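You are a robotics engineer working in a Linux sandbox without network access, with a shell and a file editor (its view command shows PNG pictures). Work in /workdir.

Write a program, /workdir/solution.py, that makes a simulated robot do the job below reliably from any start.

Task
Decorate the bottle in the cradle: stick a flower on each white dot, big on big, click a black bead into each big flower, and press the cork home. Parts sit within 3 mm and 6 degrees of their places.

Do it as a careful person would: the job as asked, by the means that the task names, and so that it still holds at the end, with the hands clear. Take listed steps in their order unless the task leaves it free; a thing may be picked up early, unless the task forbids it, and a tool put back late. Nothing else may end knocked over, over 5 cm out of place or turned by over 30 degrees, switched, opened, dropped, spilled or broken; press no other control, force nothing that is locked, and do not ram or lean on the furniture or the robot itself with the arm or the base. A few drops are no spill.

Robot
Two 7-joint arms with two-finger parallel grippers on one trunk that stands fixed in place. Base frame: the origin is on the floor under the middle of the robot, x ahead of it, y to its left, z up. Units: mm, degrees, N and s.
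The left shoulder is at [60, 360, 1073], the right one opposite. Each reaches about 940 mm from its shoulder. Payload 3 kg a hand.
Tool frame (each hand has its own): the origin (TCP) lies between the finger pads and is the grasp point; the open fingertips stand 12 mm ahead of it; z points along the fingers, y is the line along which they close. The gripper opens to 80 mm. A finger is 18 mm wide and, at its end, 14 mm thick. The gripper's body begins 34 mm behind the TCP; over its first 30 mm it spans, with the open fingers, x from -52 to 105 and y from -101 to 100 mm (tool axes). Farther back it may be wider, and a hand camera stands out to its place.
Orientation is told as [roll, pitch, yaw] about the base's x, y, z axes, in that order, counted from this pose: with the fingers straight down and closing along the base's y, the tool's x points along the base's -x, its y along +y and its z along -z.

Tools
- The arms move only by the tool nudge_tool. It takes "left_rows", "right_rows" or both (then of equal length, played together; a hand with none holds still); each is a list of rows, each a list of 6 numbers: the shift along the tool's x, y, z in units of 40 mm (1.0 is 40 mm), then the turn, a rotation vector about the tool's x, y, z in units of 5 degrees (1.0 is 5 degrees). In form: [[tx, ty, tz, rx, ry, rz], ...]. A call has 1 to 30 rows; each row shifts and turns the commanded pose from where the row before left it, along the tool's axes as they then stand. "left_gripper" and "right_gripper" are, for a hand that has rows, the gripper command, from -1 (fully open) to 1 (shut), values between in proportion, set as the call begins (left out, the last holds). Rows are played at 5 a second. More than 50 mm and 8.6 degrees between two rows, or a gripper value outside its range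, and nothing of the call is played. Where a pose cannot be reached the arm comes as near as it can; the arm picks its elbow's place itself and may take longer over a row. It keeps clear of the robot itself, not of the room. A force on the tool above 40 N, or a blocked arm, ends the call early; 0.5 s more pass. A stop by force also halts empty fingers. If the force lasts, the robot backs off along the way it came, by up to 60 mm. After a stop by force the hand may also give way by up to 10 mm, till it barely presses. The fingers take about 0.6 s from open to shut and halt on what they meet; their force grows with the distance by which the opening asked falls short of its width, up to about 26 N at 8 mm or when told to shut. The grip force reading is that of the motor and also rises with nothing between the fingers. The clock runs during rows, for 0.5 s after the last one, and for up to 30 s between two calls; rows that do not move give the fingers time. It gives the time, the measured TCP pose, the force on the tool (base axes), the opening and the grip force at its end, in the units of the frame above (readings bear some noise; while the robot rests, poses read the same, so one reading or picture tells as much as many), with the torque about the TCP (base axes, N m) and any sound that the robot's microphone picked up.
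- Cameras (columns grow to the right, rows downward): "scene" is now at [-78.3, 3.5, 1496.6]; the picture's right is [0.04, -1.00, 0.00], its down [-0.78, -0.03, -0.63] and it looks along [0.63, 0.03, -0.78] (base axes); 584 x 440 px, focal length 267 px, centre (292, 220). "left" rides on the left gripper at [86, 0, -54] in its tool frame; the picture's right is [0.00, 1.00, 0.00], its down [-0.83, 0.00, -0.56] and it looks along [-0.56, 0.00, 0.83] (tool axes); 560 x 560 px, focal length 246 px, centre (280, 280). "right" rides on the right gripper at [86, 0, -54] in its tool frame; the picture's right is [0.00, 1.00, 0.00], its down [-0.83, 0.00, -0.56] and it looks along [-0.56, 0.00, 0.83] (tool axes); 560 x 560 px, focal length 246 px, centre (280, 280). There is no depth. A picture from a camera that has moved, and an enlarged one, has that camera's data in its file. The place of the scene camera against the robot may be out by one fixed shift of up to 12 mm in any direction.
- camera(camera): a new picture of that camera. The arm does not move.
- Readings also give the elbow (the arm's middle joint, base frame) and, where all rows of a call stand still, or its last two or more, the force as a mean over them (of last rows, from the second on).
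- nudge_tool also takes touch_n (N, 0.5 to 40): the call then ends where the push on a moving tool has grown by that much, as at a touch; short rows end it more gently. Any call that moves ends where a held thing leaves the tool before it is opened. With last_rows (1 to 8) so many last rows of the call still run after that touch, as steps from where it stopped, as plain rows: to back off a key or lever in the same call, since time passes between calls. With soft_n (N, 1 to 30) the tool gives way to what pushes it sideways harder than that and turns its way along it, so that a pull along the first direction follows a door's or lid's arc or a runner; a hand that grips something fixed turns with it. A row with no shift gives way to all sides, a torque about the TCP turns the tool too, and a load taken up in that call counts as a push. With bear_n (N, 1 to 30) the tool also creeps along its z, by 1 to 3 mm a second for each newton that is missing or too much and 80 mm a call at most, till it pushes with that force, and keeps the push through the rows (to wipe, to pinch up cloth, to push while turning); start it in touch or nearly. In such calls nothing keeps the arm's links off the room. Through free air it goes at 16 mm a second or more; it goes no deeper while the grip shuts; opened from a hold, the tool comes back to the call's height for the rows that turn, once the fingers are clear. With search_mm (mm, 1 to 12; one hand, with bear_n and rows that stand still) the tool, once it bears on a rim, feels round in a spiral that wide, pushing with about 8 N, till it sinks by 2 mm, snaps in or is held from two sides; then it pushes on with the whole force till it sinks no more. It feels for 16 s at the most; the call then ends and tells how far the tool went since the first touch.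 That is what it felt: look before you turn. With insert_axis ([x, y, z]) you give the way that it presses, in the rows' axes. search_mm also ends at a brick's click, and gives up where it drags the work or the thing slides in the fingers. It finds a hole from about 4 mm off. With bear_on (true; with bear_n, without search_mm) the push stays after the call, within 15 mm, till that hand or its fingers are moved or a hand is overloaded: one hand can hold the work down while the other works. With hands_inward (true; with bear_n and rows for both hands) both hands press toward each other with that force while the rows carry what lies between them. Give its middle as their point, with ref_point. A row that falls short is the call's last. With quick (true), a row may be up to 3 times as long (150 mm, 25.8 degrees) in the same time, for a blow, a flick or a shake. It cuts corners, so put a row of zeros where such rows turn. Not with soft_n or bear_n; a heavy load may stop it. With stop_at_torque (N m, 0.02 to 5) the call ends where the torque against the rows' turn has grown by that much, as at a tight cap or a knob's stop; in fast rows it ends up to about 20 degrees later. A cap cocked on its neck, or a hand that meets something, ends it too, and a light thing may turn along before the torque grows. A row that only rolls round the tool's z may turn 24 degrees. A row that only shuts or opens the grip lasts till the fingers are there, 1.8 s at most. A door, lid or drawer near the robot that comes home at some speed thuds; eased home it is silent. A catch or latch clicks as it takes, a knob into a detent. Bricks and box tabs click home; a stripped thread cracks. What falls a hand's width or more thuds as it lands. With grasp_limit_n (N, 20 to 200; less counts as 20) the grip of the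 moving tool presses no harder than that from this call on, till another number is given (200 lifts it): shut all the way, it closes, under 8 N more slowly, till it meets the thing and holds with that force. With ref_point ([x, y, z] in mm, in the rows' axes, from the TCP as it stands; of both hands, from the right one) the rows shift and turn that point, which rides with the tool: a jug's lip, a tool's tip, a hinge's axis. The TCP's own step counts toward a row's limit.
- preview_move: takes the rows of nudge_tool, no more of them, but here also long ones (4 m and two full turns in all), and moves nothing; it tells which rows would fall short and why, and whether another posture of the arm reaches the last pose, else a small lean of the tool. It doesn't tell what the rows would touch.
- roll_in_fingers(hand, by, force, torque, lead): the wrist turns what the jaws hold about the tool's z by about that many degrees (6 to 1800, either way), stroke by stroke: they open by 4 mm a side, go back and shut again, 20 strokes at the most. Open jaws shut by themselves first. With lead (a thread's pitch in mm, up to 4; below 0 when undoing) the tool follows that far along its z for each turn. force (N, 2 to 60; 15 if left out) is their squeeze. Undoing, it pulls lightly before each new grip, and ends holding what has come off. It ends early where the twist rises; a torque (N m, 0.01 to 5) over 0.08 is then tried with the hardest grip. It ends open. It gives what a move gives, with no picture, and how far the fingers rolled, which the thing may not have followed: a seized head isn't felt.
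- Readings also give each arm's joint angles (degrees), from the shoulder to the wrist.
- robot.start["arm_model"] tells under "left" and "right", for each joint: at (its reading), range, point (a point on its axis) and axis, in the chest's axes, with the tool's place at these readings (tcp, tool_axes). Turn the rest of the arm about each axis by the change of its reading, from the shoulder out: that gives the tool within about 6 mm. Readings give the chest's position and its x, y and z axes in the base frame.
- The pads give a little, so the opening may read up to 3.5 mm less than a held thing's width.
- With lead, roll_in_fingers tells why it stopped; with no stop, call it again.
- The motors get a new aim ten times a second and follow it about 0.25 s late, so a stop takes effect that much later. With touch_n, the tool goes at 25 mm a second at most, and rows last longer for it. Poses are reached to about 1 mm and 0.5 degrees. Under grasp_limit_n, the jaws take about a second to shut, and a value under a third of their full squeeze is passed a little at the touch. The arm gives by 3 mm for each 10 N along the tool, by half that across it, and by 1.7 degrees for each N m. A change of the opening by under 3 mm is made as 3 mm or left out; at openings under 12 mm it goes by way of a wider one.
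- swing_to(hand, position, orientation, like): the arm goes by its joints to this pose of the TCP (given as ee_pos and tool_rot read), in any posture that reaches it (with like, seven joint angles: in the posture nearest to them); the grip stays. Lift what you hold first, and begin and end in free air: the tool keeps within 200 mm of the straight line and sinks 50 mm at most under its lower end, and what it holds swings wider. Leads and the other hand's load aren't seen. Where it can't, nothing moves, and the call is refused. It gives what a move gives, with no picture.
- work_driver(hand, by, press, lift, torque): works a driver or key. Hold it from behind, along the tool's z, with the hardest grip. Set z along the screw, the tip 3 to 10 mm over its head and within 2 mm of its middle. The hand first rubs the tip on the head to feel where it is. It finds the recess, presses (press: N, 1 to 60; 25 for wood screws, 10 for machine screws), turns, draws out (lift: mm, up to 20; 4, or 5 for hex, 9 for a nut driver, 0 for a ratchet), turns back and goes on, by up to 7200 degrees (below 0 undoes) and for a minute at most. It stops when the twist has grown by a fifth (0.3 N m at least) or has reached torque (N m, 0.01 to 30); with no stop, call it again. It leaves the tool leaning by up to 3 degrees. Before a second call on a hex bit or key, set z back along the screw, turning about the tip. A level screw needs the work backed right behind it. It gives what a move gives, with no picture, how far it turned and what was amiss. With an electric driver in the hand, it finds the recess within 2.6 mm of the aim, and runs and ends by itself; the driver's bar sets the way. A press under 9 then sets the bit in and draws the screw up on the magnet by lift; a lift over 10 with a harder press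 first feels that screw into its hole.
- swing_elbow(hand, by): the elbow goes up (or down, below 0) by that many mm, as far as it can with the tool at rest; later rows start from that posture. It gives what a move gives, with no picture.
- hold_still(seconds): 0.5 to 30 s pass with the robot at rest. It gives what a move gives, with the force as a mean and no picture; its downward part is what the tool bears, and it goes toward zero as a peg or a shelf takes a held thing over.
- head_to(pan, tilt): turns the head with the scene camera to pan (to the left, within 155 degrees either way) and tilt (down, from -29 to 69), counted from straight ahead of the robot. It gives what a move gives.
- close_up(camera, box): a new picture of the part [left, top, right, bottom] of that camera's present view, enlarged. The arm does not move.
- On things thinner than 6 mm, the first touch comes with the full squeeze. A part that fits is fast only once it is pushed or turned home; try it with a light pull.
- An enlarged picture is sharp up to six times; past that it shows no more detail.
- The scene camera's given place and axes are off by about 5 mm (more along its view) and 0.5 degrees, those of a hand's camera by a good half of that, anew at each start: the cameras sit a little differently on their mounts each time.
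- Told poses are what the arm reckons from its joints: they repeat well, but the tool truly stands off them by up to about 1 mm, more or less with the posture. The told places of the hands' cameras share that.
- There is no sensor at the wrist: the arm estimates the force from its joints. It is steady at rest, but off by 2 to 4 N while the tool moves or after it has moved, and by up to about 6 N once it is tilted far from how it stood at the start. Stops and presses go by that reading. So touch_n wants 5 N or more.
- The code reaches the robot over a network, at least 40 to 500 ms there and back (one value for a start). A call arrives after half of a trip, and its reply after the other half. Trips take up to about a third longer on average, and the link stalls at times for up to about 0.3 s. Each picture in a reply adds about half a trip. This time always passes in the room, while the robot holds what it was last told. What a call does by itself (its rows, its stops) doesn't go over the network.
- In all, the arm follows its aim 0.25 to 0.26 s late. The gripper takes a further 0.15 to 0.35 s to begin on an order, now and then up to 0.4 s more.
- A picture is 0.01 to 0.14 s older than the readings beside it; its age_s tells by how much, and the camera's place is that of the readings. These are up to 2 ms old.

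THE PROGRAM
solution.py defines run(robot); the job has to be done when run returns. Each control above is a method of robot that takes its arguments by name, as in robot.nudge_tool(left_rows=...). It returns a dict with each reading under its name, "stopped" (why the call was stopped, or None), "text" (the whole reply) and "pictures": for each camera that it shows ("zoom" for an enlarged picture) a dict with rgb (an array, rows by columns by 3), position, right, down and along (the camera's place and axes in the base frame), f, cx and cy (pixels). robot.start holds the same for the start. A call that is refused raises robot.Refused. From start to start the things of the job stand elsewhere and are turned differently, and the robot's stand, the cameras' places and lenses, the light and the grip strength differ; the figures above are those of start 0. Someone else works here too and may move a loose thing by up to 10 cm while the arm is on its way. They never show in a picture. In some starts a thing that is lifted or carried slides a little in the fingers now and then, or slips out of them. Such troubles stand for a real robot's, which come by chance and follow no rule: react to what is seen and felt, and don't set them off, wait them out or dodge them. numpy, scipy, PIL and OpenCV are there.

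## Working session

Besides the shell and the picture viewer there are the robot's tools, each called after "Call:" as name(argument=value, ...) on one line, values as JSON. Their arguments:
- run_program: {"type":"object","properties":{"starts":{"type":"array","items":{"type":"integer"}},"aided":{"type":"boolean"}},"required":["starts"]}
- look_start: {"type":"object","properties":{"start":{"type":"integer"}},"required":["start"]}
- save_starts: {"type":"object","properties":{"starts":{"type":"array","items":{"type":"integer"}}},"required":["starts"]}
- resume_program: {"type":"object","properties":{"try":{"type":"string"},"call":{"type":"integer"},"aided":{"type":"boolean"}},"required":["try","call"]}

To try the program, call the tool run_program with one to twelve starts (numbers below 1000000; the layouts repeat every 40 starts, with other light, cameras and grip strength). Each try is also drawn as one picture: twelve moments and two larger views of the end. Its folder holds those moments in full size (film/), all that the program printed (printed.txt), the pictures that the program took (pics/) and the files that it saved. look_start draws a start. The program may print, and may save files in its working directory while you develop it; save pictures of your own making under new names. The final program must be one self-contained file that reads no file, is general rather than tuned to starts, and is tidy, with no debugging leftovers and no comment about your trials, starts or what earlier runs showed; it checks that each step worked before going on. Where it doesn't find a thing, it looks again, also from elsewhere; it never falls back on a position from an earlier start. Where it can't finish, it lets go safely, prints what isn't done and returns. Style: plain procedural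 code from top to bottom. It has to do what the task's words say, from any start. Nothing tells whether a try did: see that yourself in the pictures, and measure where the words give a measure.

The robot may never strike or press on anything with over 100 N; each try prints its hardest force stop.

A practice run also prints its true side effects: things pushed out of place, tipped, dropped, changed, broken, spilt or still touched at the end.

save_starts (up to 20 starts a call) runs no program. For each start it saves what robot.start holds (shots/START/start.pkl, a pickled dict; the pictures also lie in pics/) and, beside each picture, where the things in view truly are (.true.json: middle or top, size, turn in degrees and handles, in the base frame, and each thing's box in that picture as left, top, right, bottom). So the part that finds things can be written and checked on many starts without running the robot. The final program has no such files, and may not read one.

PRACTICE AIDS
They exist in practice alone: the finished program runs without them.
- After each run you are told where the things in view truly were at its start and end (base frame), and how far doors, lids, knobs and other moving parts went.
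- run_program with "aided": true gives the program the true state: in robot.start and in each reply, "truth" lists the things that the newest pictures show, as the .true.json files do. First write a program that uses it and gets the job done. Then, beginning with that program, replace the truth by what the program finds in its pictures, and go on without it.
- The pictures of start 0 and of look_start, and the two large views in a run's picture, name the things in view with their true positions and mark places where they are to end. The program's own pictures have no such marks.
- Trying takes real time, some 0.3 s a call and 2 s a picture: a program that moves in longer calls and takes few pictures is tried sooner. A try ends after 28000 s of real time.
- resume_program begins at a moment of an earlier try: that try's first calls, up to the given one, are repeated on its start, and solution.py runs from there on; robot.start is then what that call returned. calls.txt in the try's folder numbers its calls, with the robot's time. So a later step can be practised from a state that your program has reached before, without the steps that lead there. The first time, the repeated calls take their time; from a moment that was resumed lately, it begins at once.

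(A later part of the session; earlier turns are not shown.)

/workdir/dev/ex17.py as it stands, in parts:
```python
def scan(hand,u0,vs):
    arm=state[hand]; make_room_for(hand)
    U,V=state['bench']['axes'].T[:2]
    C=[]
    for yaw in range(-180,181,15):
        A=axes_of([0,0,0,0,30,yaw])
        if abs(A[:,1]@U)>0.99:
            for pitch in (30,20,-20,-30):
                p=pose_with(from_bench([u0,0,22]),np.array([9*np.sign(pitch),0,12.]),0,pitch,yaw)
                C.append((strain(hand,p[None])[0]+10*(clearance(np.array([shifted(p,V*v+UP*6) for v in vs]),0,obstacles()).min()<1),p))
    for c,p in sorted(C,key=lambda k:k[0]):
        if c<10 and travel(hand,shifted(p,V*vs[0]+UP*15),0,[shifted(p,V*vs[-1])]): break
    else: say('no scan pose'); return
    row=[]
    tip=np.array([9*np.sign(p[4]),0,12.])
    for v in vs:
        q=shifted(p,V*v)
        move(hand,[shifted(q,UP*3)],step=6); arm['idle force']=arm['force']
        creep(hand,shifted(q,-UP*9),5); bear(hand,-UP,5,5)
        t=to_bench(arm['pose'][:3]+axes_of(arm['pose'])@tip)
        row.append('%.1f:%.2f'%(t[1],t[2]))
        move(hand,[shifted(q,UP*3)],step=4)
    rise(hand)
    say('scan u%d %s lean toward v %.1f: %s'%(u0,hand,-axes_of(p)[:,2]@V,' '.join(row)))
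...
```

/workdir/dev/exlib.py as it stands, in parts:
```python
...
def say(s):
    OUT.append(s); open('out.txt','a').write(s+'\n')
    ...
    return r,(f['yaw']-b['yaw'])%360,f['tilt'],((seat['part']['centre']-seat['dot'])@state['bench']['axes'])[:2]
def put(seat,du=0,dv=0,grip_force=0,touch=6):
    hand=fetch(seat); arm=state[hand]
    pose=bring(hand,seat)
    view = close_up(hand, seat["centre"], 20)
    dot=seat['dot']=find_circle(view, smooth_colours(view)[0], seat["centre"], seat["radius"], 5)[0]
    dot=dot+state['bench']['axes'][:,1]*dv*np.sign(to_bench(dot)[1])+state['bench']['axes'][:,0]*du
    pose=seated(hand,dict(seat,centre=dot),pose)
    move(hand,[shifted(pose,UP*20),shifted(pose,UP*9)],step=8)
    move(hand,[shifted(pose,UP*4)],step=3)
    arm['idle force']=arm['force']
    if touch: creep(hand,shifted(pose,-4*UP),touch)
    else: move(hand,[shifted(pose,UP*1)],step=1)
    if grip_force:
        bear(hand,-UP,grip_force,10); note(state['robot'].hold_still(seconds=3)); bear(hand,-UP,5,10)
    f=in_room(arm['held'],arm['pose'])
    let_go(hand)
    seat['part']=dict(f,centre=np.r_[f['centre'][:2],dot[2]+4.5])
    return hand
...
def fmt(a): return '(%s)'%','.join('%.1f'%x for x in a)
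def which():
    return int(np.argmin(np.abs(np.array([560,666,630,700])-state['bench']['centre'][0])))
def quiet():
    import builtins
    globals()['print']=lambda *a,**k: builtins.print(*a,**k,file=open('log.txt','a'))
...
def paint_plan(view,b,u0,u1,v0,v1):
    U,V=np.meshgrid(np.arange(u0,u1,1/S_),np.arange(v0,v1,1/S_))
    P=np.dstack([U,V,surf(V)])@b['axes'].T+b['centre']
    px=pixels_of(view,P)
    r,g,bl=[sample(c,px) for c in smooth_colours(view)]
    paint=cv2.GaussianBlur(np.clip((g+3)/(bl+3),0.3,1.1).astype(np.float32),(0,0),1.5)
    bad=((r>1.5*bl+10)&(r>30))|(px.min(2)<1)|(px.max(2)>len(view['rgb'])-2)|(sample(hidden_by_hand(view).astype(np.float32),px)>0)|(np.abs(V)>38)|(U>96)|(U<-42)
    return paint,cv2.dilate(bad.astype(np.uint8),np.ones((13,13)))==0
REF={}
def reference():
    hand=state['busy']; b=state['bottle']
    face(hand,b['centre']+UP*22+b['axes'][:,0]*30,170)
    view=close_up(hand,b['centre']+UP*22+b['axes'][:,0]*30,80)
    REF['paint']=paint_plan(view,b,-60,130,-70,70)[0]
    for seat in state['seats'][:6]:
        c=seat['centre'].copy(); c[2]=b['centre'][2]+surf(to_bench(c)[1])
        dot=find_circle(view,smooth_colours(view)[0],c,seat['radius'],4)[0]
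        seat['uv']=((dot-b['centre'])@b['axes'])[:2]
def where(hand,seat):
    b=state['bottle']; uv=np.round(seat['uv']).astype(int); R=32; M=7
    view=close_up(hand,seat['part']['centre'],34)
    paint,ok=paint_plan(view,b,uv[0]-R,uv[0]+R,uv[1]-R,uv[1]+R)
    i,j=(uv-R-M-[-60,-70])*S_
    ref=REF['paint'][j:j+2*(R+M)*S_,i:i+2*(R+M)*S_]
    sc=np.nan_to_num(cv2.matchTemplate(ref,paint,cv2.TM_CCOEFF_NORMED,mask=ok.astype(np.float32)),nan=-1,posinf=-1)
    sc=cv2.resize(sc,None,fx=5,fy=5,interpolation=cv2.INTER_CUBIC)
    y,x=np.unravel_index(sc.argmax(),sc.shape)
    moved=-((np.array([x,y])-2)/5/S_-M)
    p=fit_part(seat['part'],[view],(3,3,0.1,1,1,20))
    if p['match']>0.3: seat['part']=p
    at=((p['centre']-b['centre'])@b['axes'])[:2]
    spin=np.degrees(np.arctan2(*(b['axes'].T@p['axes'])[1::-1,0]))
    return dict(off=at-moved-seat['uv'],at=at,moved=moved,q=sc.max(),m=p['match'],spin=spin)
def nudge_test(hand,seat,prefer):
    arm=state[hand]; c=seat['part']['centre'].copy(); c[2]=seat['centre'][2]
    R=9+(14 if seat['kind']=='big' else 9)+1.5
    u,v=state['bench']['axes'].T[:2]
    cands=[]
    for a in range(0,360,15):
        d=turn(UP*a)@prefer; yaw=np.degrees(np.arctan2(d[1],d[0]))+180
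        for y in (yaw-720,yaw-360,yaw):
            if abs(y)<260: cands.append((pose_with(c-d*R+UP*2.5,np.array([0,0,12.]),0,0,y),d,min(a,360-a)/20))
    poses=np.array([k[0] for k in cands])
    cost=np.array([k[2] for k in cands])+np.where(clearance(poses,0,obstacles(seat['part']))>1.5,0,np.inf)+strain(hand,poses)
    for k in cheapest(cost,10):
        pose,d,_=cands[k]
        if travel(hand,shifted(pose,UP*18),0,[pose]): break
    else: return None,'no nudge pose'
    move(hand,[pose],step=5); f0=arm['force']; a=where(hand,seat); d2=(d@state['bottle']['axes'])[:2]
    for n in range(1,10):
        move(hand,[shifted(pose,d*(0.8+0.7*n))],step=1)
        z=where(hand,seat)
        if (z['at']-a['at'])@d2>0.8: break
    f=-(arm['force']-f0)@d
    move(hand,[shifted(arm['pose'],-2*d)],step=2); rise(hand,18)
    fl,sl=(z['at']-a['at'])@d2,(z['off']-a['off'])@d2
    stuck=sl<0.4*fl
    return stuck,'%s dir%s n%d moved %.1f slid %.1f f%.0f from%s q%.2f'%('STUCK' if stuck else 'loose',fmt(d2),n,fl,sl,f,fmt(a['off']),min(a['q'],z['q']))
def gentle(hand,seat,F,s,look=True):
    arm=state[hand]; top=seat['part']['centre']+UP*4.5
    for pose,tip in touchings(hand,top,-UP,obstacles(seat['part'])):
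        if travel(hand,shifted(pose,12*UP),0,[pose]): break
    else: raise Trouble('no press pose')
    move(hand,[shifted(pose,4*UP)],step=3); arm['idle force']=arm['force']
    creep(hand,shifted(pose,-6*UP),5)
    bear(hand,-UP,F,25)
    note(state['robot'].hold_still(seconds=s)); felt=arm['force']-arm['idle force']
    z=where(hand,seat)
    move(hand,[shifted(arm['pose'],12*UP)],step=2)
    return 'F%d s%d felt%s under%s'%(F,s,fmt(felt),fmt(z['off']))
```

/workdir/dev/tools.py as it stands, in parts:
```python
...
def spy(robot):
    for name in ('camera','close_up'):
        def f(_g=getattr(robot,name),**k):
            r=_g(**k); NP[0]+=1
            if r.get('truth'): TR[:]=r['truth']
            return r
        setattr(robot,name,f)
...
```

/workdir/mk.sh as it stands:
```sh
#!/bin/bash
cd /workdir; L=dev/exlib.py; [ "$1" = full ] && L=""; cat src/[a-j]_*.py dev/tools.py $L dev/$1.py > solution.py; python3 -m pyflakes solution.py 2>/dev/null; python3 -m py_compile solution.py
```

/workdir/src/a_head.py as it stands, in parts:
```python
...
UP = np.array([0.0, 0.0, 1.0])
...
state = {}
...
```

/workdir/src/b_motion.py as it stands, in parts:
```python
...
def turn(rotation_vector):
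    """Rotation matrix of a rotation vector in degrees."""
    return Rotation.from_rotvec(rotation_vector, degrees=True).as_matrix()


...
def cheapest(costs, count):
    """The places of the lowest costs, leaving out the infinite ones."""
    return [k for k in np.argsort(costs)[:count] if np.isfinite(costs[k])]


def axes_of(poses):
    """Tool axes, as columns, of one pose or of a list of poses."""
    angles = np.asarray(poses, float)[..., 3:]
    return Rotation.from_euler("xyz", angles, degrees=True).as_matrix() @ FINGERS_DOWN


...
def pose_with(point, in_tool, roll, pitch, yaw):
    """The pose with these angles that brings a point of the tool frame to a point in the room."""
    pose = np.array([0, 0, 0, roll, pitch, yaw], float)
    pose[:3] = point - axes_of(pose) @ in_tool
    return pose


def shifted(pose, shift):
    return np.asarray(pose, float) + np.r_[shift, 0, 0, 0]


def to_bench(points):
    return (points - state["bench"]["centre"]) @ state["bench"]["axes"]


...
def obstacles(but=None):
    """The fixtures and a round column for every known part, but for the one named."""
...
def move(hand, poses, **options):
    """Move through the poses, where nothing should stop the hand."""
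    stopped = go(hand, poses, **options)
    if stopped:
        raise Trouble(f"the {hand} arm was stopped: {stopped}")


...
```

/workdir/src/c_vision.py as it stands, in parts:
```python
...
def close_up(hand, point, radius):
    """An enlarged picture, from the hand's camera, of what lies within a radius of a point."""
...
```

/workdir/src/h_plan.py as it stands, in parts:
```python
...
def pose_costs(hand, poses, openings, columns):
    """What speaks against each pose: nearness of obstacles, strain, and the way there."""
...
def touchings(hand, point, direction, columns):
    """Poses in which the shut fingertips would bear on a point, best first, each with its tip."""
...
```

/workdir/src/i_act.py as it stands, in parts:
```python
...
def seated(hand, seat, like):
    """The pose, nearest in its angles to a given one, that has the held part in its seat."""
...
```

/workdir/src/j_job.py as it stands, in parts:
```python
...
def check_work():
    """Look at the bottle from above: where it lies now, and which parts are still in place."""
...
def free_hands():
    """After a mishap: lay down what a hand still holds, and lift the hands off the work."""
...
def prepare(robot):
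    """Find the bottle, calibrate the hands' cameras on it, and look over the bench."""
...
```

Call:
run_program(starts=[3], aided=true)

```text
start 3: the program ran to its end; ended at 148 s after 120 calls; force stops 0; side effects: none; picture: runs/030_start3/film.png
truly, at the start (base frame, mm): big resin flower middle [627.0, -200.0, 773.0], turned 169.0 degrees; big resin flower middle [763.0, -122.0, 773.0], turned 127.0 degrees; big resin flower middle [800.0, -155.0, 775.0], turned -22.0 degrees; small resin flower middle [590.0, -178.0, 764.0], turned 106.0 degrees; small resin flower middle [604.0, -138.0, 773.0], turned -61.0 degrees; small resin flower middle [718.0, -252.0, 773.0], turned 176.0 degrees; centre bead middle [600.0, 116.0, 775.0], turned -83.0 degrees; centre bead middle [472.0, 85.0, 775.0], turned -130.0 degrees; centre bead middle [460.0, 141.0, 775.0], turned 122.0 degrees; bottle cork middle [515.0, 128.0, 785.0], turned -134.0 degrees; flower project board middle [665.0, -70.0, 776.0], turned -45.0 degrees; test card middle [643.0, 234.0, 760.0], turned -40.0 degrees; stem-painted bottle middle [666.0, -30.0, 791.0], turned 45.0 degrees; fan vanes middle [821.0, 368.0, 959.0], turned to 0.0 degrees (shut 0.0, open 180.0)
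truly, at the end (base frame, mm): big resin flower middle [627.0, -200.0, 773.0], turned 169.0 degrees; big resin flower middle [717.0, -40.0, 817.0], turned 127.0 degrees; big resin flower middle [800.0, -154.0, 775.0], turned -22.0 degrees; small resin flower middle [590.0, -178.0, 764.0], turned 106.0 degrees; small resin flower middle [604.0, -138.0, 773.0], turned -61.0 degrees; small resin flower middle [718.0, -252.0, 773.0], turned 176.0 degrees; centre bead middle [603.0, 114.0, 775.0], turned -28.0 degrees; centre bead middle [471.0, 82.0, 775.0], turned -101.0 degrees; centre bead middle [456.0, 141.0, 775.0], turned -172.0 degrees; bottle cork middle [515.0, 128.0, 785.0], turned -134.0 degrees; stem-painted bottle middle [666.0, -28.0, 791.0], turned 46.0 degrees; flower project board middle [665.0, -70.0, 776.0], turned -45.0 degrees; money plant middle [967.0, -32.0, 842.0], turned -45.0 degrees; plant jar middle [947.0, -32.0, 804.0], turned -45.0 degrees; rubber stamp middle [502.0, 573.0, 856.0], turned -35.0 degrees; test card middle [643.0, 234.0, 760.0], turned -40.0 degrees
truly, parts that move: fan vanes turns from 0 (shut) to 180 (open) degrees: 0 at the start, 0 to 0 on the way, 0 at the end; ink pad lid turns from 0 (shut) to 150 (open) degrees: -0 at the start, -0 to -0 on the way, -0 at the end; banding wheel plate turns from 0 (shut) to 180 (open) degrees: -0 at the start, -0 to -0 on the way, -0 at the end
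```

```bash
cd /workdir; cat runs/030_start3/out.txt | sed 's/^ *//'
```

```text
no scan pose
no scan pose
no scan pose
big on small (47.5,26.2) right off(-1.1,0.7)
F15 s2 felt(-1.3,0.3,13.7) STUCK dir(-1.0,-0.0) n6 moved 2.0 slid 0.6 f-1 from(-1.2,0.7) q0.87
```

```bash
cd /workdir; sed -i 's/np.array(\[9\*np.sign(pitch),0,12.\])/np.array([-9*np.sign(pitch),0,12.])/; s/tip=np.array(\[9\*np.sign(p\[4\]),0,12.\])/tip=np.array([-9*np.sign(p[4]),0,12.])/; s/^        trial(S\[3\],.big.,0,0.*$//; s/vs=\[-36.*$/vs=[-35,-32,-30,-28,-26,-24,-22,-20,-18,-15,-8,0,8,15,18,20,22,24,26,28,30,32,35]/' dev/ex17.py; ./mk.sh ex17
```

```text
(no output)
```

Call:
run_program(starts=[3], aided=true)

```text
start 3: the program ran to its end; ended at 478 s after 356 calls; force stops 0; side effects: none; picture: runs/031_start3/film.png
truly, at the start (base frame, mm): big resin flower middle [627.0, -200.0, 773.0], turned 169.0 degrees; big resin flower middle [763.0, -122.0, 773.0], turned 127.0 degrees; big resin flower middle [800.0, -155.0, 775.0], turned -22.0 degrees; small resin flower middle [590.0, -178.0, 764.0], turned 106.0 degrees; small resin flower middle [604.0, -138.0, 773.0], turned -61.0 degrees; small resin flower middle [718.0, -252.0, 773.0], turned 176.0 degrees; centre bead middle [600.0, 116.0, 775.0], turned -83.0 degrees; centre bead middle [472.0, 85.0, 775.0], turned -130.0 degrees; centre bead middle [460.0, 141.0, 775.0], turned 122.0 degrees; bottle cork middle [515.0, 128.0, 785.0], turned -134.0 degrees; flower project board middle [665.0, -70.0, 776.0], turned -45.0 degrees; test card middle [643.0, 234.0, 760.0], turned -40.0 degrees; stem-painted bottle middle [666.0, -30.0, 791.0], turned 45.0 degrees; fan vanes middle [821.0, 368.0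, 959.0], turned to 0.0 degrees (shut 0.0, open 180.0)
truly, at the end (base frame, mm): big resin flower middle [628.0, -200.0, 773.0], turned 169.0 degrees; big resin flower middle [763.0, -122.0, 773.0], turned 127.0 degrees; big resin flower middle [800.0, -155.0, 775.0], turned -22.0 degrees; small resin flower middle [590.0, -178.0, 764.0], turned 106.0 degrees; small resin flower middle [604.0, -138.0, 773.0], turned -61.0 degrees; small resin flower middle [718.0, -252.0, 773.0], turned 176.0 degrees; centre bead middle [603.0, 114.0, 775.0], turned -28.0 degrees; centre bead middle [471.0, 82.0, 775.0], turned -101.0 degrees; centre bead middle [457.0, 141.0, 775.0], turned -172.0 degrees; bottle cork middle [515.0, 128.0, 785.0], turned -134.0 degrees; stem-painted bottle middle [667.0, -30.0, 791.0], turned 45.0 degrees; flower project board middle [665.0, -70.0, 776.0], turned -45.0 degrees; test card middle [643.0, 234.0, 760.0], turned -40.0 degrees; money plant middle [967.0, -32.0, 842.0], turned -45.0 degrees; plant jar middle [947.0, -32.0, 804.0], turned -45.0 degrees; banding wheel plate middle [891.0, 198.0, 809.0], turned to -0.0 degrees (shut 0.0, open 180.0)
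truly, parts that move: fan vanes turns from 0 (shut) to 180 (open) degrees: 0 at the start, 0 to 0 on the way, 0 at the end; ink pad lid turns from 0 (shut) to 150 (open) degrees: -0 at the start, -0 to -0 on the way, -0 at the end; banding wheel plate turns from 0 (shut) to 180 (open) degrees: -0 at the start, -0 to -0 on the way, -0 at the end
```

```bash
cd /workdir; cat runs/031_start3/out.txt | sed 's/^ *//'
```

```text
scan u47 right lean toward v -0.3: -34.9:21.18 -31.9:22.38 -29.8:22.88 -27.9:22.80 -25.9:22.80 -24.2:23.00 -22.3:23.00 -19.8:22.90 -17.6:22.99 -15.1:22.67 -7.6:22.99 0.2:22.90 8.3:22.99 15.5:22.86 18.1:22.99 20.6:22.79 22.7:22.68 23.3:22.79 26.0:22.89 28.6:21.48 29.8:21.41 32.0:20.71 34.7:20.21
scan u47 left lean toward v -0.5: 35.3:20.08 31.8:20.88 30.3:21.27 28.0:22.49 25.6:22.59 24.2:22.68 22.7:22.69 20.1:22.68 17.9:22.69 14.9:22.77 7.9:22.68 -0.3:22.78 -8.1:22.78 -14.8:22.59 -18.4:22.68 -19.5:22.99 -21.7:22.58 -24.4:22.67 -25.9:22.69 -27.7:22.69 -30.5:21.78 -32.0:20.87 -35.5:20.08
scan u0 right lean toward v -0.3: -34.3:21.08 -32.4:21.48 -30.2:22.61 -27.7:22.86 -25.8:22.98 -24.1:22.68 -21.9:23.08 -20.3:22.78 -17.7:22.98 -15.0:22.88 -8.2:22.99 0.6:22.79 8.6:22.89 15.0:22.79 18.1:22.99 20.0:22.89 21.8:22.99 24.5:22.99 26.1:22.79 27.6:22.79 30.3:21.69 31.8:21.19 35.0:20.49
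```

```bash
cd /workdir; python3 - <<'EOF'
s=open('dev/exlib.py').read()
s=s.replace("""def gentle(hand,seat,F,s,look=True):
    arm=state[hand]; top=seat['part']['centre']+UP*4.5
    for pose,tip in touchings(hand,top,-UP,obstacles(seat['part'])):""","""def gentle(hand,seat,F,s,tilt=0,off=0):
    arm=state[hand]; top=seat['part']['centre']+UP*4.5
    u,v=state['bench']['axes'].T[:2]; side=np.sign(seat['uv'][1])
    ways=touchings(hand,top,-turn(u*tilt*side)@UP,obstacles(seat['part']))
    if off:
        ways=[(shifted(p,-v*side*off),t) for p,t in ways if abs(axes_of(p)[:,0]@v)>0.9]+ways
    for pose,tip in ways:""").replace("""    z=where(hand,seat)
    move(hand,[shifted(arm['pose'],12*UP)],step=2)
    return 'F%d s%d felt%s under%s'%(F,s,fmt(felt),fmt(z['off']))""","""    move(hand,[shifted(arm['pose'],12*UP)],step=2)
    return 'F%d s%d tilt%d off%.0f felt%s'%(F,s,tilt,((top-pose[:3])@v)*side,fmt(felt))""").replace("R=32; M=7","R=40; M=7").replace("close_up(hand,seat['part']['centre'],34)","close_up(hand,seat['part']['centre'],42)").replace("paint_plan(view,b,-60,130,-70,70)","paint_plan(view,b,-70,140,-80,80)").replace("[-60,-70])","[-70,-80])")
open('dev/exlib.py','w').write(s)
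EOF
cat > dev/ex18.py <<'EOF'
def run(robot):
    quiet(); spy(robot); prepare(robot); w=which(); reference()
    S=sorted(state['seats'][:6],key=lambda s:s['uv'][0])
    u=state['bench']['axes'][:,0]
    STEPS=[[(12,2,3,0),(20,2,3,0),(12,2,0,10),(20,2,0,10)],[(12,2,6,0),(20,2,6,0),(12,2,0,10),(20,2,0,10)],[(12,2,0,10),(20,2,0,10),(12,2,3,0),(20,2,3,0)]][w]
    for seat in [S[1],S[3],S[4]]:
        for attempt in range(3):
            try:
                hand=put(seat,0.7,0); break
            except Trouble as e:
                say('put failed %s'%e); seat['part']=None; free_hands(); check_work()
        else: continue
        try:
            z=where(hand,seat)
            say('%s %s %s off%s'%(seat['kind'],fmt(seat['uv']),hand,fmt(z['off'])))
            for step in STEPS:
                line=gentle(hand,seat,*step)
                z=where(hand,seat)
                stuck,txt=nudge_test(hand,seat,-u if z['off'][0]>-1.4 else u)
                say('  %s %s'%(line,txt))
                if stuck: break
        except Trouble as e:
            say('trouble %s'%e)
        free_hands(); check_work()
EOF
./mk.sh ex18
```

```text
(no output)
```

Call:
run_program(starts=[0,3,4], aided=true)

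```text
start 0: the program ran to its end; ended at 375 s after 237 calls; force stops 0; side effects: none; picture: runs/032_start0/film.png
truly, at the start (base frame, mm): big resin flower middle [434.0, 65.0, 773.0], turned -110.0 degrees; big resin flower middle [834.0, -210.0, 764.0], turned -100.0 degrees; big resin flower middle [586.0, -82.0, 773.0], turned 13.0 degrees; small resin flower middle [520.0, 219.0, 773.0], turned -60.0 degrees; small resin flower middle [628.0, -184.0, 773.0], turned 162.0 degrees; small resin flower middle [747.0, -103.0, 775.0], turned 62.0 degrees; centre bead middle [475.0, 232.0, 775.0], turned -119.0 degrees; centre bead middle [486.0, -60.0, 775.0], turned 107.0 degrees; bottle cork middle [408.0, 234.0, 785.0], turned -134.0 degrees; fan vanes middle [715.0, 474.0, 959.0], turned to 0.0 degrees (shut 0.0, open 180.0); stem-painted bottle middle [560.0, 76.0, 791.0], turned 45.0 degrees; test card middle [537.0, 340.0, 760.0], turned -40.0 degrees; flower project board middle [559.0, 36.0, 776.0], turned -45.0 degrees; banding wheel plate middle [785.0, 304.0, 809.0], turned to -0.0 degrees (shut 0.0, open 180.0); money plant middle [860.0, 74.0, 842.0], turned -45.0 degrees; banding wheel middle [785.0, 304.0, 777.0], turned -45.0 degrees
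truly, at the end (base frame, mm): big resin flower middle [574.0, 96.0, 817.0], turned -107.0 degrees; big resin flower middle [834.0, -210.0, 764.0], turned -100.0 degrees; big resin flower middle [586.0, -82.0, 773.0], turned 13.0 degrees; small resin flower middle [611.0, 66.0, 817.0], turned -60.0 degrees; small resin flower middle [628.0, -183.0, 773.0], turned 162.0 degrees; small resin flower middle [590.0, 15.0, 817.0], turned 59.0 degrees; centre bead middle [322.0, 73.0, 766.0], turned 138.0 degrees; centre bead middle [475.0, 232.0, 775.0], turned -119.0 degrees; centre bead middle [486.0, -60.0, 775.0], turned 107.0 degrees; bottle cork middle [409.0, 234.0, 785.0], turned -134.0 degrees; stem-painted bottle middle [559.0, 80.0, 791.0], turned 46.0 degrees; flower project board middle [559.0, 36.0, 776.0], turned -45.0 degrees; money plant middle [860.0, 74.0, 842.0], turned -45.0 degrees; plant jar middle [841.0, 74.0, 804.0], turned -45.0 degrees; test card middle [537.0, 340.0, 760.0], turned -40.0 degrees; banding wheel plate middle [785.0, 304.0, 809.0], turned to -0.0 degrees (shut 0.0, open 180.0)
truly, parts that move: fan vanes turns from 0 (shut) to 180 (open) degrees: 0 at the start, 0 to 0 on the way, 0 at the end; banding wheel plate turns from 0 (shut) to 180 (open) degrees: -0 at the start, -0 to -0 on the way, -0 at the end; ink pad lid turns from 0 (shut) to 150 (open) degrees: -0 at the start, -0 to -0 on the way, -0 at the end; fan speed dial turns from 0 (shut) to 120 (open) degrees: 0 at the start, 0 to 0 on the way, 0 at the end

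start 3: the program ran to its end; ended at 325 s after 259 calls; force stops 0; side effects: none; picture: runs/032_start3/film.png
truly, at the start (base frame, mm): big resin flower middle [627.0, -200.0, 773.0], turned 169.0 degrees; big resin flower middle [763.0, -122.0, 773.0], turned 127.0 degrees; big resin flower middle [800.0, -155.0, 775.0], turned -22.0 degrees; small resin flower middle [590.0, -178.0, 764.0], turned 106.0 degrees; small resin flower middle [604.0, -138.0, 773.0], turned -61.0 degrees; small resin flower middle [718.0, -252.0, 773.0], turned 176.0 degrees; centre bead middle [600.0, 116.0, 775.0], turned -83.0 degrees; centre bead middle [472.0, 85.0, 775.0], turned -130.0 degrees; centre bead middle [460.0, 141.0, 775.0], turned 122.0 degrees; bottle cork middle [515.0, 128.0, 785.0], turned -134.0 degrees; flower project board middle [665.0, -70.0, 776.0], turned -45.0 degrees; test card middle [643.0, 234.0, 760.0], turned -40.0 degrees; stem-painted bottle middle [666.0, -30.0, 791.0], turned 45.0 degrees; fan vanes middle [821.0, 368.0, 959.0], turned to 0.0 degrees (shut 0.0, open 180.0)
truly, at the end (base frame, mm): big resin flower middle [628.0, -200.0, 773.0], turned 169.0 degrees; big resin flower middle [678.0, -8.0, 817.0], turned 137.0 degrees; big resin flower middle [800.0, -154.0, 775.0], turned -22.0 degrees; small resin flower middle [695.0, -90.0, 817.0], turned 89.0 degrees; small resin flower middle [716.0, -36.0, 817.0], turned -61.0 degrees; small resin flower middle [718.0, -252.0, 773.0], turned 176.0 degrees; centre bead middle [603.0, 114.0, 775.0], turned -28.0 degrees; centre bead middle [471.0, 82.0, 775.0], turned -101.0 degrees; centre bead middle [456.0, 141.0, 775.0], turned -172.0 degrees; bottle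 cork middle [515.0, 128.0, 785.0], turned -134.0 degrees; stem-painted bottle middle [663.0, -25.0, 791.0], turned 47.0 degrees; flower project board middle [665.0, -70.0, 776.0], turned -45.0 degrees; money plant middle [967.0, -32.0, 842.0], turned -45.0 degrees; plant jar middle [947.0, -32.0, 804.0], turned -45.0 degrees; test card middle [643.0, 234.0, 760.0], turned -40.0 degrees; banding wheel plate middle [891.0, 198.0, 809.0], turned to -0.0 degrees (shut 0.0, open 180.0)
truly, parts that move: fan vanes turns from 0 (shut) to 180 (open) degrees: 0 at the start, 0 to 0 on the way, 0 at the end; ink pad lid turns from 0 (shut) to 150 (open) degrees: -0 at the start, -0 to -0 on the way, -0 at the end; banding wheel plate turns from 0 (shut) to 180 (open) degrees: -0 at the start, -0 to -0 on the way, -0 at the end

start 4: the program ran to its end; ended at 500 s after 384 calls; force stops 0; side effects: none; picture: runs/032_start4/film.png
truly, at the start (base frame, mm): big resin flower middle [718.0, -107.0, 774.0], turned -85.0 degrees; big resin flower middle [900.0, -261.0, 764.0], turned -56.0 degrees; big resin flower middle [702.0, -224.0, 774.0], turned 49.0 degrees; small resin flower middle [583.0, -81.0, 773.0], turned -54.0 degrees; small resin flower middle [805.0, -63.0, 773.0], turned -108.0 degrees; small resin flower middle [617.0, -225.0, 764.0], turned 79.0 degrees; centre bead middle [509.0, 214.0, 775.0], turned 24.0 degrees; centre bead middle [652.0, -256.0, 766.0], turned 79.0 degrees; bottle cork middle [479.0, 163.0, 785.0], turned -135.0 degrees; stem-painted bottle middle [631.0, 5.0, 791.0], turned 45.0 degrees; test card middle [608.0, 269.0, 760.0], turned -40.0 degrees; flower project board middle [629.0, -35.0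, 776.0], turned -45.0 degrees; fan vanes middle [786.0, 403.0, 959.0], turned to 0.0 degrees (shut 0.0, open 180.0); banding wheel plate middle [856.0, 233.0, 809.0], turned to -0.0 degrees (shut 0.0, open 180.0); money plant middle [931.0, 3.0, 842.0], turned -45.0 degrees; banding wheel middle [856.0, 233.0, 777.0], turned -45.0 degrees
truly, at the end (base frame, mm): big resin flower middle [646.0, 24.0, 817.0], turned -75.0 degrees; big resin flower middle [900.0, -261.0, 764.0], turned -56.0 degrees; big resin flower middle [702.0, -224.0, 774.0], turned 49.0 degrees; small resin flower middle [678.0, -4.0, 817.0], turned -46.0 degrees; small resin flower middle [658.0, -56.0, 817.0], turned -110.0 degrees; small resin flower middle [617.0, -225.0, 764.0], turned 79.0 degrees; centre bead middle [513.0, 213.0, 775.0], turned -12.0 degrees; centre bead middle [652.0, -256.0, 766.0], turned 79.0 degrees; bottle cork middle [480.0, 163.0, 785.0], turned -135.0 degrees; stem-painted bottle middle [630.0, 7.0, 791.0], turned 47.0 degrees; flower project board middle [630.0, -35.0, 776.0], turned -45.0 degrees; test card middle [608.0, 269.0, 760.0], turned -40.0 degrees; money plant middle [931.0, 3.0, 842.0], turned -45.0 degrees; plant jar middle [911.0, 3.0, 804.0], turned -45.0 degrees; rubber stamp middle [467.0, 608.0, 856.0], turned -35.0 degrees; banding wheel plate middle [856.0, 233.0, 809.0], turned to -0.0 degrees (shut 0.0, open 180.0)
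truly, parts that move: fan vanes turns from 0 (shut) to 180 (open) degrees: 0 at the start, 0 to 0 on the way, 0 at the end; banding wheel plate turns from 0 (shut) to 180 (open) degrees: -0 at the start, -0 to -0 on the way, -0 at the end; ink pad lid turns from 0 (shut) to 150 (open) degrees: -0 at the start, -0 to -0 on the way, -0 at the end
```

```bash
cd /workdir; for s in 0 3 4; do echo == $s; cat runs/032_start$s/out.txt | sed 's/^ *//'; done
```

```text
== 0
big (0.1,23.5) left off(0.4,-0.5)
F12 s2 tilt3 off1 felt(-3.9,1.8,12.3) STUCK dir(-1.0,-0.0) n5 moved 1.9 slid 0.6 f0 from(0.9,-0.4) q0.73
small (47.3,27.6) right off(0.9,0.2)
F12 s2 tilt3 off1 felt(-1.8,-2.5,12.0) loose dir(-1.0,0.0) n1 moved 0.8 slid 0.5 f-0 from(1.3,-0.7) q0.92
F20 s2 tilt3 off1 felt(-1.9,-1.8,20.0) STUCK dir(-1.0,0.0) n4 moved 1.3 slid 0.3 f3 from(0.7,-0.9) q0.91
small (67.5,-25.6) right off(0.9,0.3)
F12 s2 tilt3 off1 felt(-1.1,0.1,10.4) STUCK dir(-1.0,0.0) n4 moved 2.2 slid 0.2 f1 from(0.7,-0.1) q0.97
== 3
big (0.1,22.2) right off(0.3,-0.5)
F12 s2 tilt6 off1 felt(-2.1,-2.2,10.0) loose dir(-1.0,0.0) n2 moved 1.2 slid 0.7 f-0 from(0.6,-0.4) q0.79
F20 s2 tilt6 off1 felt(-1.9,-0.9,18.0) loose dir(-1.0,0.0) n3 moved 1.1 slid 0.6 f2 from(0.1,-0.5) q0.78
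F12 s2 tilt0 off10 felt(-2.4,-0.8,11.5) STUCK dir(-1.0,0.0) n4 moved 0.9 slid 0.1 f3 from(-0.2,-0.6) q0.79
small (47.2,26.2) right off(-0.0,-0.2)
F12 s2 tilt6 off1 felt(0.7,-1.2,10.4) STUCK dir(-1.0,0.0) n5 moved 2.4 slid 0.1 f-0 from(0.5,0.8) q0.90
small (67.1,-26.9) left off(1.4,-0.0)
F12 s2 tilt6 off1 felt(-1.9,2.5,11.0) STUCK dir(-1.0,0.3) n4 moved 1.0 slid 0.1 f1 from(2.0,-0.6) q0.98
== 4
big (0.2,23.1) right off(0.6,0.6)
F12 s2 tilt0 off10 felt(-2.6,-0.3,11.4) loose dir(-1.0,0.0) n4 moved 0.9 slid 0.4 f0 from(0.7,0.7) q0.81
F20 s2 tilt0 off10 felt(-2.8,-1.1,18.8) loose dir(-1.0,0.0) n5 moved 1.4 slid 0.6 f2 from(0.2,0.7) q0.80
F12 s2 tilt3 off1 felt(-2.3,-0.3,10.4) STUCK dir(-1.0,0.0) n4 moved 1.3 slid 0.0 f1 from(-0.3,0.2) q0.81
small (47.3,27.2) left off(0.8,-0.5)
F12 s2 tilt0 off10 felt(-0.8,-1.2,10.6) loose dir(-1.0,0.0) n4 moved 2.5 slid 2.4 f-1 from(1.1,-1.5) q0.89
F20 s2 tilt0 off-0 felt(-3.4,1.7,18.0) loose dir(1.0,-0.0) n3 moved 1.7 slid 1.7 f1 from(-2.9,-1.6) q0.97
F12 s2 tilt3 off1 felt(0.9,0.5,10.9) loose dir(-1.0,0.0) n3 moved 1.7 slid 1.6 f-0 from(-1.0,-1.7) q0.90
F20 s2 tilt3 off1 felt(-1.2,0.1,19.9) loose dir(0.7,-0.7) n3 moved 1.9 slid 1.8 f2 from(-5.3,-0.8) q0.97
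small (67.4,-25.9) right off(0.5,-0.9)
F12 s2 tilt0 off10 felt(1.3,-1.4,10.6) loose dir(-1.0,0.0) n3 moved 1.3 slid 1.4 f0 from(1.1,-1.3) q0.98
F20 s2 tilt0 off10 felt(-2.6,-2.7,19.0) loose dir(-1.0,0.0) n4 moved 1.4 slid 1.6 f1 from(-0.7,-2.3) q0.98
F12 s2 tilt3 off1 felt(-3.4,-2.9,13.0) STUCK dir(1.0,-0.0) n3 moved 1.2 slid 0.2 f2 from(-3.3,-2.0) q0.96
```

```bash
cd /workdir; python3 - <<'EOF'
s=open('dev/exlib.py').read()
s=s.replace("np.ones((13,13))","np.ones((27,27))").replace("@d2>0.8: break","@d2>1.3: break").replace("for n in range(1,10):","for n in range(2,12):")
s=s.replace("def put(seat,du=0,dv=0,grip_force=0,touch=6):","def put(seat,du=0,dv=0,grip_force=0,touch=6,tilt=0):")
s=s.replace("pose=seated(hand,dict(seat,centre=dot),pose)\n    move(hand,[shifted(pose,UP*20)","pose=seated(hand,dict(seat,centre=dot,axes=turn(state['bench']['axes'][:,0]*tilt*np.sign(to_bench(dot)[1]))),pose)\n    move(hand,[shifted(pose,UP*20)")
s=s.replace("def gentle(hand,seat,F,s,tilt=0,off=0):","def gentle(hand,seat,F,s,tilt=0,off=0,lean=0):")
s=s.replace("""    for pose,tip in ways:""","""    if lean:
        P=np.array([pose_with(top+UP-v*side*1.5,np.array([-9*np.sign(p),0,12.]),0,p,y) for p in (lean,-lean) for y in range(-260,261,5)])
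        P=P[np.abs(axes_of(P)[:,:,1]@u)>0.97]
        ways=[(P[k],0) for k in cheapest(pose_costs(hand,P,0,obstacles(seat['part'])),10)]
    for pose,tip in ways:""")
s=s.replace("return 'F%d s%d tilt%d off%.0f felt%s'%(F,s,tilt,((top-pose[:3])@v)*side,fmt(felt))","return 'xv%.1f felt%s'%(axes_of(pose)[:,0]@v*side,fmt(felt))")
open('dev/exlib.py','w').write(s)
EOF
cat > dev/ex19.py <<'EOF'
VAR={'t3':dict(p=(14,2,3)),'t6':dict(p=(14,2,6)),'t10':dict(p=(14,2,10)),'edge':dict(p=(14,2,0,0,20)),
     'g0':dict(g=15,tilt=0),'gin':dict(g=15,tilt=2),'gout':dict(g=15,tilt=-2)}
def run(robot):
    quiet(); spy(robot); prepare(robot); w=which(); reference()
    S=sorted(state['seats'][:6],key=lambda s:s['uv'][0])
    u=state['bench']['axes'][:,0]; names=list(VAR); home=state['bottle']['centre'].copy()
    for n in range(21):
        name=names[(n+2*w)%7]; V=VAR[name]; seat=S[3+(n//7+w)%2] if n<14 else S[3]
        try:
            hand=put(seat,0,0,V.get('g',0),6,V.get('tilt',0))
            z=where(hand,seat)
            line=gentle(hand,seat,*V['p']) if 'p' in V else ''
            z2=where(hand,seat)
            stuck,txt=nudge_test(hand,seat,-u if (state['bottle']['centre']-home)@u>-2 else u)
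            say('%s %s %s put%s %s %s'%(name,'back' if seat is S[3] else 'front',hand[0],fmt(z['off']),line,txt))
            state['loose']=[dict(seat['part'],sure=9)]+state['loose']
        except Trouble as e:
            say('%s trouble %s'%(name,e))
        seat['part']=None; state['tried']=[]
        free_hands(); check_work()
EOF
./mk.sh ex19; cat src/g_find.py
```

```text
# ---------------------------------------------------------------- finding the parts

def ring_of(image, radius, count):
    """The image as it is at points on a ring round each pixel."""
    shifts = np.round(revolved([(radius, 0)], count)[:, :2]).astype(int)
    return [np.roll(image, shift, (0, 1)) for shift in shifts]


def peaks(strength, least, apart):
    """Row, column and strength of the peaks of an image that lie well apart."""
    strength, found = strength.copy(), []
    while strength.max() > least and len(found) < 12:
        row, column = np.unravel_index(strength.argmax(), strength.shape)
        found.append((row, column, strength.max()))
        cv2.circle(strength, (int(column), int(row)), int(apart(strength.max())), 0, -1)
    return found


def sightings(view, middle, half):
    """Rough guesses at the parts that a view shows in a square about a point."""
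    steps = np.arange(-half, half + 1.0)
    plan = to_bench(middle) + np.dstack(np.meshgrid(steps, steps, [0]))
    plan[..., 2] = ground_under(plan, [TABLE, BOARD, BOTTLE[1]]) + 5.5
    grid = from_bench(plan)
    pixels = pixels_of(view, grid)
    bottle = points_of(state["bottle"])
    behind_bottle = filled(view, pixels_of(view, np.vstack([bottle, bottle + UP * 8])))
    seen = (np.isfinite(ground_under(plan, WORK_AREA))
            & ((pixels > 0) & (pixels < len(view["rgb"]))).all(2)
            & ((grid - view["eye"]) @ view["axes"][:, 2] > 0)
            & (sample(hidden_by_hand(view).astype(np.float32), pixels) == 0)
            & ((sample(behind_bottle.astype(np.float32), pixels) == 0) | (plan[..., 2] > 0)))

    def plan_of(image):
        return sample(cv2.GaussianBlur(image, (0, 0), 0.3 * scale_at(view, middle)), pixels)

    def depth_of(mask, gaps):
        disc = cv2.getStructuringElement(cv2.MORPH_ELLIPSE, (gaps, gaps))
        whole = cv2.morphologyEx(np.pad(mask & seen, 9).astype(np.uint8), cv2.MORPH_CLOSE, disc)
        return cv2.GaussianBlur(cv2.distanceTransform(whole, cv2.DIST_L2, 5), (0, 0), 1)[9:-9, 9:-9]

    dark = cv2.morphologyEx(plan_of(shade_of(view, "bead")), cv2.MORPH_OPEN, np.ones((3, 3)))
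    inner = np.percentile(ring_of(dark, 2, 4) + ring_of(dark, 4, 8), 70, axis=0)
    contrast = cv2.GaussianBlur(np.percentile(ring_of(dark, 9.5, 16), 30, axis=0) / inner, (0, 0), 1)
    red, green, blue = colours = np.array([cv2.blur(plan_of(c), (4, 4)) for c in true_colours(view)])
    black = seen & (colours.max(0) < 1.35 * colours.min(0)) & (dark < 2.6)
    brown = (green < 0.8 * red) & (blue < 0.9 * green)
    found = [("big" if depth > 8 else "small", row, column, depth / 4) for row, column, depth
             in peaks(depth_of(plan_of(shade_of(view, "flower")) < 1.4, 9), 3.2, lambda depth: 1.6 * depth + 4)]
    found += [("bead", *peak) for peak in peaks(contrast * black, 1.12, lambda _: 11)]
    found += [("cork", row, column, depth / 6) for row, column, depth
              in peaks(depth_of(brown, 3), 6, lambda _: 40)]
    return [{"kind": kind, "centre": grid[row, column], "axes": np.eye(3), "sure": sure}
            for kind, row, column, sure in found]


def gap_between(a, b):
    return np.linalg.norm((a["centre"] - b["centre"])[:2])


def alike(a, b, within):
    return FAMILY[a["kind"]] == FAMILY[b["kind"]] and gap_between(a, b) < within


def forget(*parts):
    state["loose"] = [other for other in state["loose"] if not any(other is part for part in parts)]


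def look_over(hand, point, half, distance):
    """Look down at a square of the bench and note the loose parts in it."""
    if face(hand, point, distance):
        for part in sightings(close_up(hand, point, 1.15 * half), point, half):
            same = [known for known in state["loose"] + fitted() if alike(part, known, 10)]
            if all(known["sure"] < part["sure"] for known in same):
                forget(*same)
                state["loose"].append(part)


def nearest_hand(point):
    return min(state["hands"], key=lambda hand: np.linalg.norm(point - SHOULDERS[hand]))


def survey(rows, half, distance):
    """Look over the bench afresh, square by square."""
    state["loose"] = []
    points = [from_bench([u, v, BOARD_TOP]) for u in np.arange(-350 + half, 500, 1.3 * half) for v in rows]
    for hand in state["hands"]:
        for point in points:
            if nearest_hand(point) == hand:
                look_over(hand, point, half, distance)


def relief(flower, view):
    """How deeply the face that the view shows is grooved: the glued underside is smooth."""
    radius = SHAPES[flower["kind"]][0][:, 0].max()
    height = 4.4 * np.sign((view["eye"] - flower["centre"]) @ flower["axes"][:, 2])
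    rings = revolved([(share * radius, height) for share in (0.35, 0.45, 0.55)], 72)
    pixels = pixels_of(view, rings @ flower["axes"].T + flower["centre"]).reshape(3, 72, 2)
    shades = sample(np.log(smooth_colours(view, 1.5).sum(0) + 1), pixels)
    return np.abs(np.fft.rfft(shades)[:, 5:21:5]).mean() / 36


def right_way_up(hand, flower, views):
    """The flower with its axis pointing out of its grooved face."""
    def slant(view):
        return 90 - abs(90 - angle_between(view["eye"] - flower["centre"], flower["axes"][:, 2]))

    for side in (1, -1):
        if min(map(slant, views)) > 50 and face(hand, flower["centre"], 170, [side * flower["axes"][:, 2]]):
            views = views + [close_up(hand, flower["centre"], 26)]
            flower = fit_part(flower, views)
    view = min(views, key=slant)
    top_shows = (view["eye"] - flower["centre"]) @ flower["axes"][:, 2] > 0
    if slant(view) < 60 and top_shows != (relief(flower, view) > 0.007):
        flower = fit_part(dict(flower, axes=flower["axes"] @ turn([180, 0, 0])), views)
    return flower


def best_fit(kinds, centre, views):
    """The part, of these kinds and however it lies about a point, that best matches the views."""
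    guesses = []
    for kind in kinds:
        if FAMILY[kind] == "flower":
            lies = [(0, 0, spin) for spin in (0, 24, 48)]
            lies += [(way, tilt, spin) for tilt in (40, 90) for way in range(0, 360, 60) for spin in (0, 36)]
        else:
            lies = [(way, tilt, 0) for tilt in (90, 135) for way in range(0, 360, 30)]
            lies += [(0, 0, 0), (0, 180, 0)]
        guesses += [{"kind": kind, "centre": centre, "axes": axes}
                    for axes in Rotation.from_euler("ZXZ", lies, degrees=True).as_matrix()]
    wide = 6 if kinds == ["cork"] else 3
    fits = [fit_part(guess, views, reaches=(wide, wide, 2, 1)) for guess in guesses]
    fits = [fit_part(fit, views, reaches=(1.6, 1.2, 0.8, 0.6))
            for fit in sorted(fits, key=lambda fit: -fit["match"])[:6]]
    return max(fits, key=lambda fit: fit["match"])


def meeting_point(views, points):
    """Where the sight lines from the views through the points come closest together."""
    flats = [np.eye(3) - np.outer(*[unit(point - view["eye"])] * 2) for view, point in zip(views, points)]
    flats.append(0.02 * np.eye(3))
    return np.linalg.solve(sum(flats), sum(flat @ point for flat, point in zip(flats, points + points[:1])))


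def rested(part):
    """The part, set level and on the ground under it where it nearly is so already."""
    axis, tilt = part["axes"][:, 2], tilt_of(part)
    even = 90 * round(tilt / 90)
    if abs(tilt - even) < 8:
        part = dict(part, axes=turn(unit(np.cross(UP, axis)) * (even - tilt)) @ part["axes"])
    lowest = to_bench(points_of(part))[:, 2].min()
    gap = ground_under(to_bench(part["centre"]), GROUND) - lowest
    return dict(part, centre=part["centre"] + UP * (0.6 * gap if abs(gap) < 3 else 0))


def inspect(part):
    """Look closely, from two sides, at what was sighted, and note how it truly lies."""
    hand = nearest_hand(part["centre"])
    spot, views, centres = part, [], []
    for aside in (0, 35):
        if face(hand, spot["centre"], 165, [view["axes"][:, 2] for view in views] or [-UP], aside):
            views.append(close_up(hand, spot["centre"], 40 if part["kind"] == "cork" else 28))
            near = [other for other in sightings(views[-1], spot["centre"], 40) if alike(other, spot, 18)
                    and not any(alike(other, done, 7) for done in fitted())]
            if not near and not centres:
                break
            spot = min(near, key=lambda other: gap_between(other, spot), default=spot)
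            centres.append(spot["centre"])
    forget(part)
    if len(centres) < 2:
        return None
    kinds = [kind for kind in FAMILY if FAMILY[kind] == FAMILY[part["kind"]]]
    part = best_fit(kinds, meeting_point(views, centres), views)
    log('fit', part)  # DEV
    if part["match"] < 0.48:
        return None
    if FAMILY[part["kind"]] == "flower":
        part = right_way_up(hand, part, views)
    forget(*[other for other in state["loose"] if alike(other, part, 12)])
    state["loose"].append(dict(rested(part), sure=9))
    return state["loose"][-1]


def find(kind, near):
    """A loose part of this kind, freshly measured; the bench is searched again if need be."""
    def doubt(part):
        return (np.linalg.norm(part["centre"] - near) + 1000 * (part["kind"] != kind)
                + 20000 * max(0, SURE - part["sure"]))

    for search in [None, ([-40], 150, 330), ([-115, 70], 100, 230), ([-150, -30, 90], 85, 200)]:
        if search:
            survey(*search)
        for _ in range(7):
            hopes = [part for part in state["loose"] if FAMILY[part["kind"]] == FAMILY[kind]
                     and (part["kind"] == kind or "match" not in part)]
            if not hopes:
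                break
            rough = min(hopes, key=doubt)
            part = inspect(rough)
            if part and part["kind"] == kind:
                return part
            if not part and rough["sure"] > SURE:
                look_over(nearest_hand(rough["centre"]), rough["centre"], 125, 280)
                forget(*[other for other in state["loose"] if alike(other, rough, 4)])
    raise Trouble(f"no loose {NAMES[kind]} was found")
```

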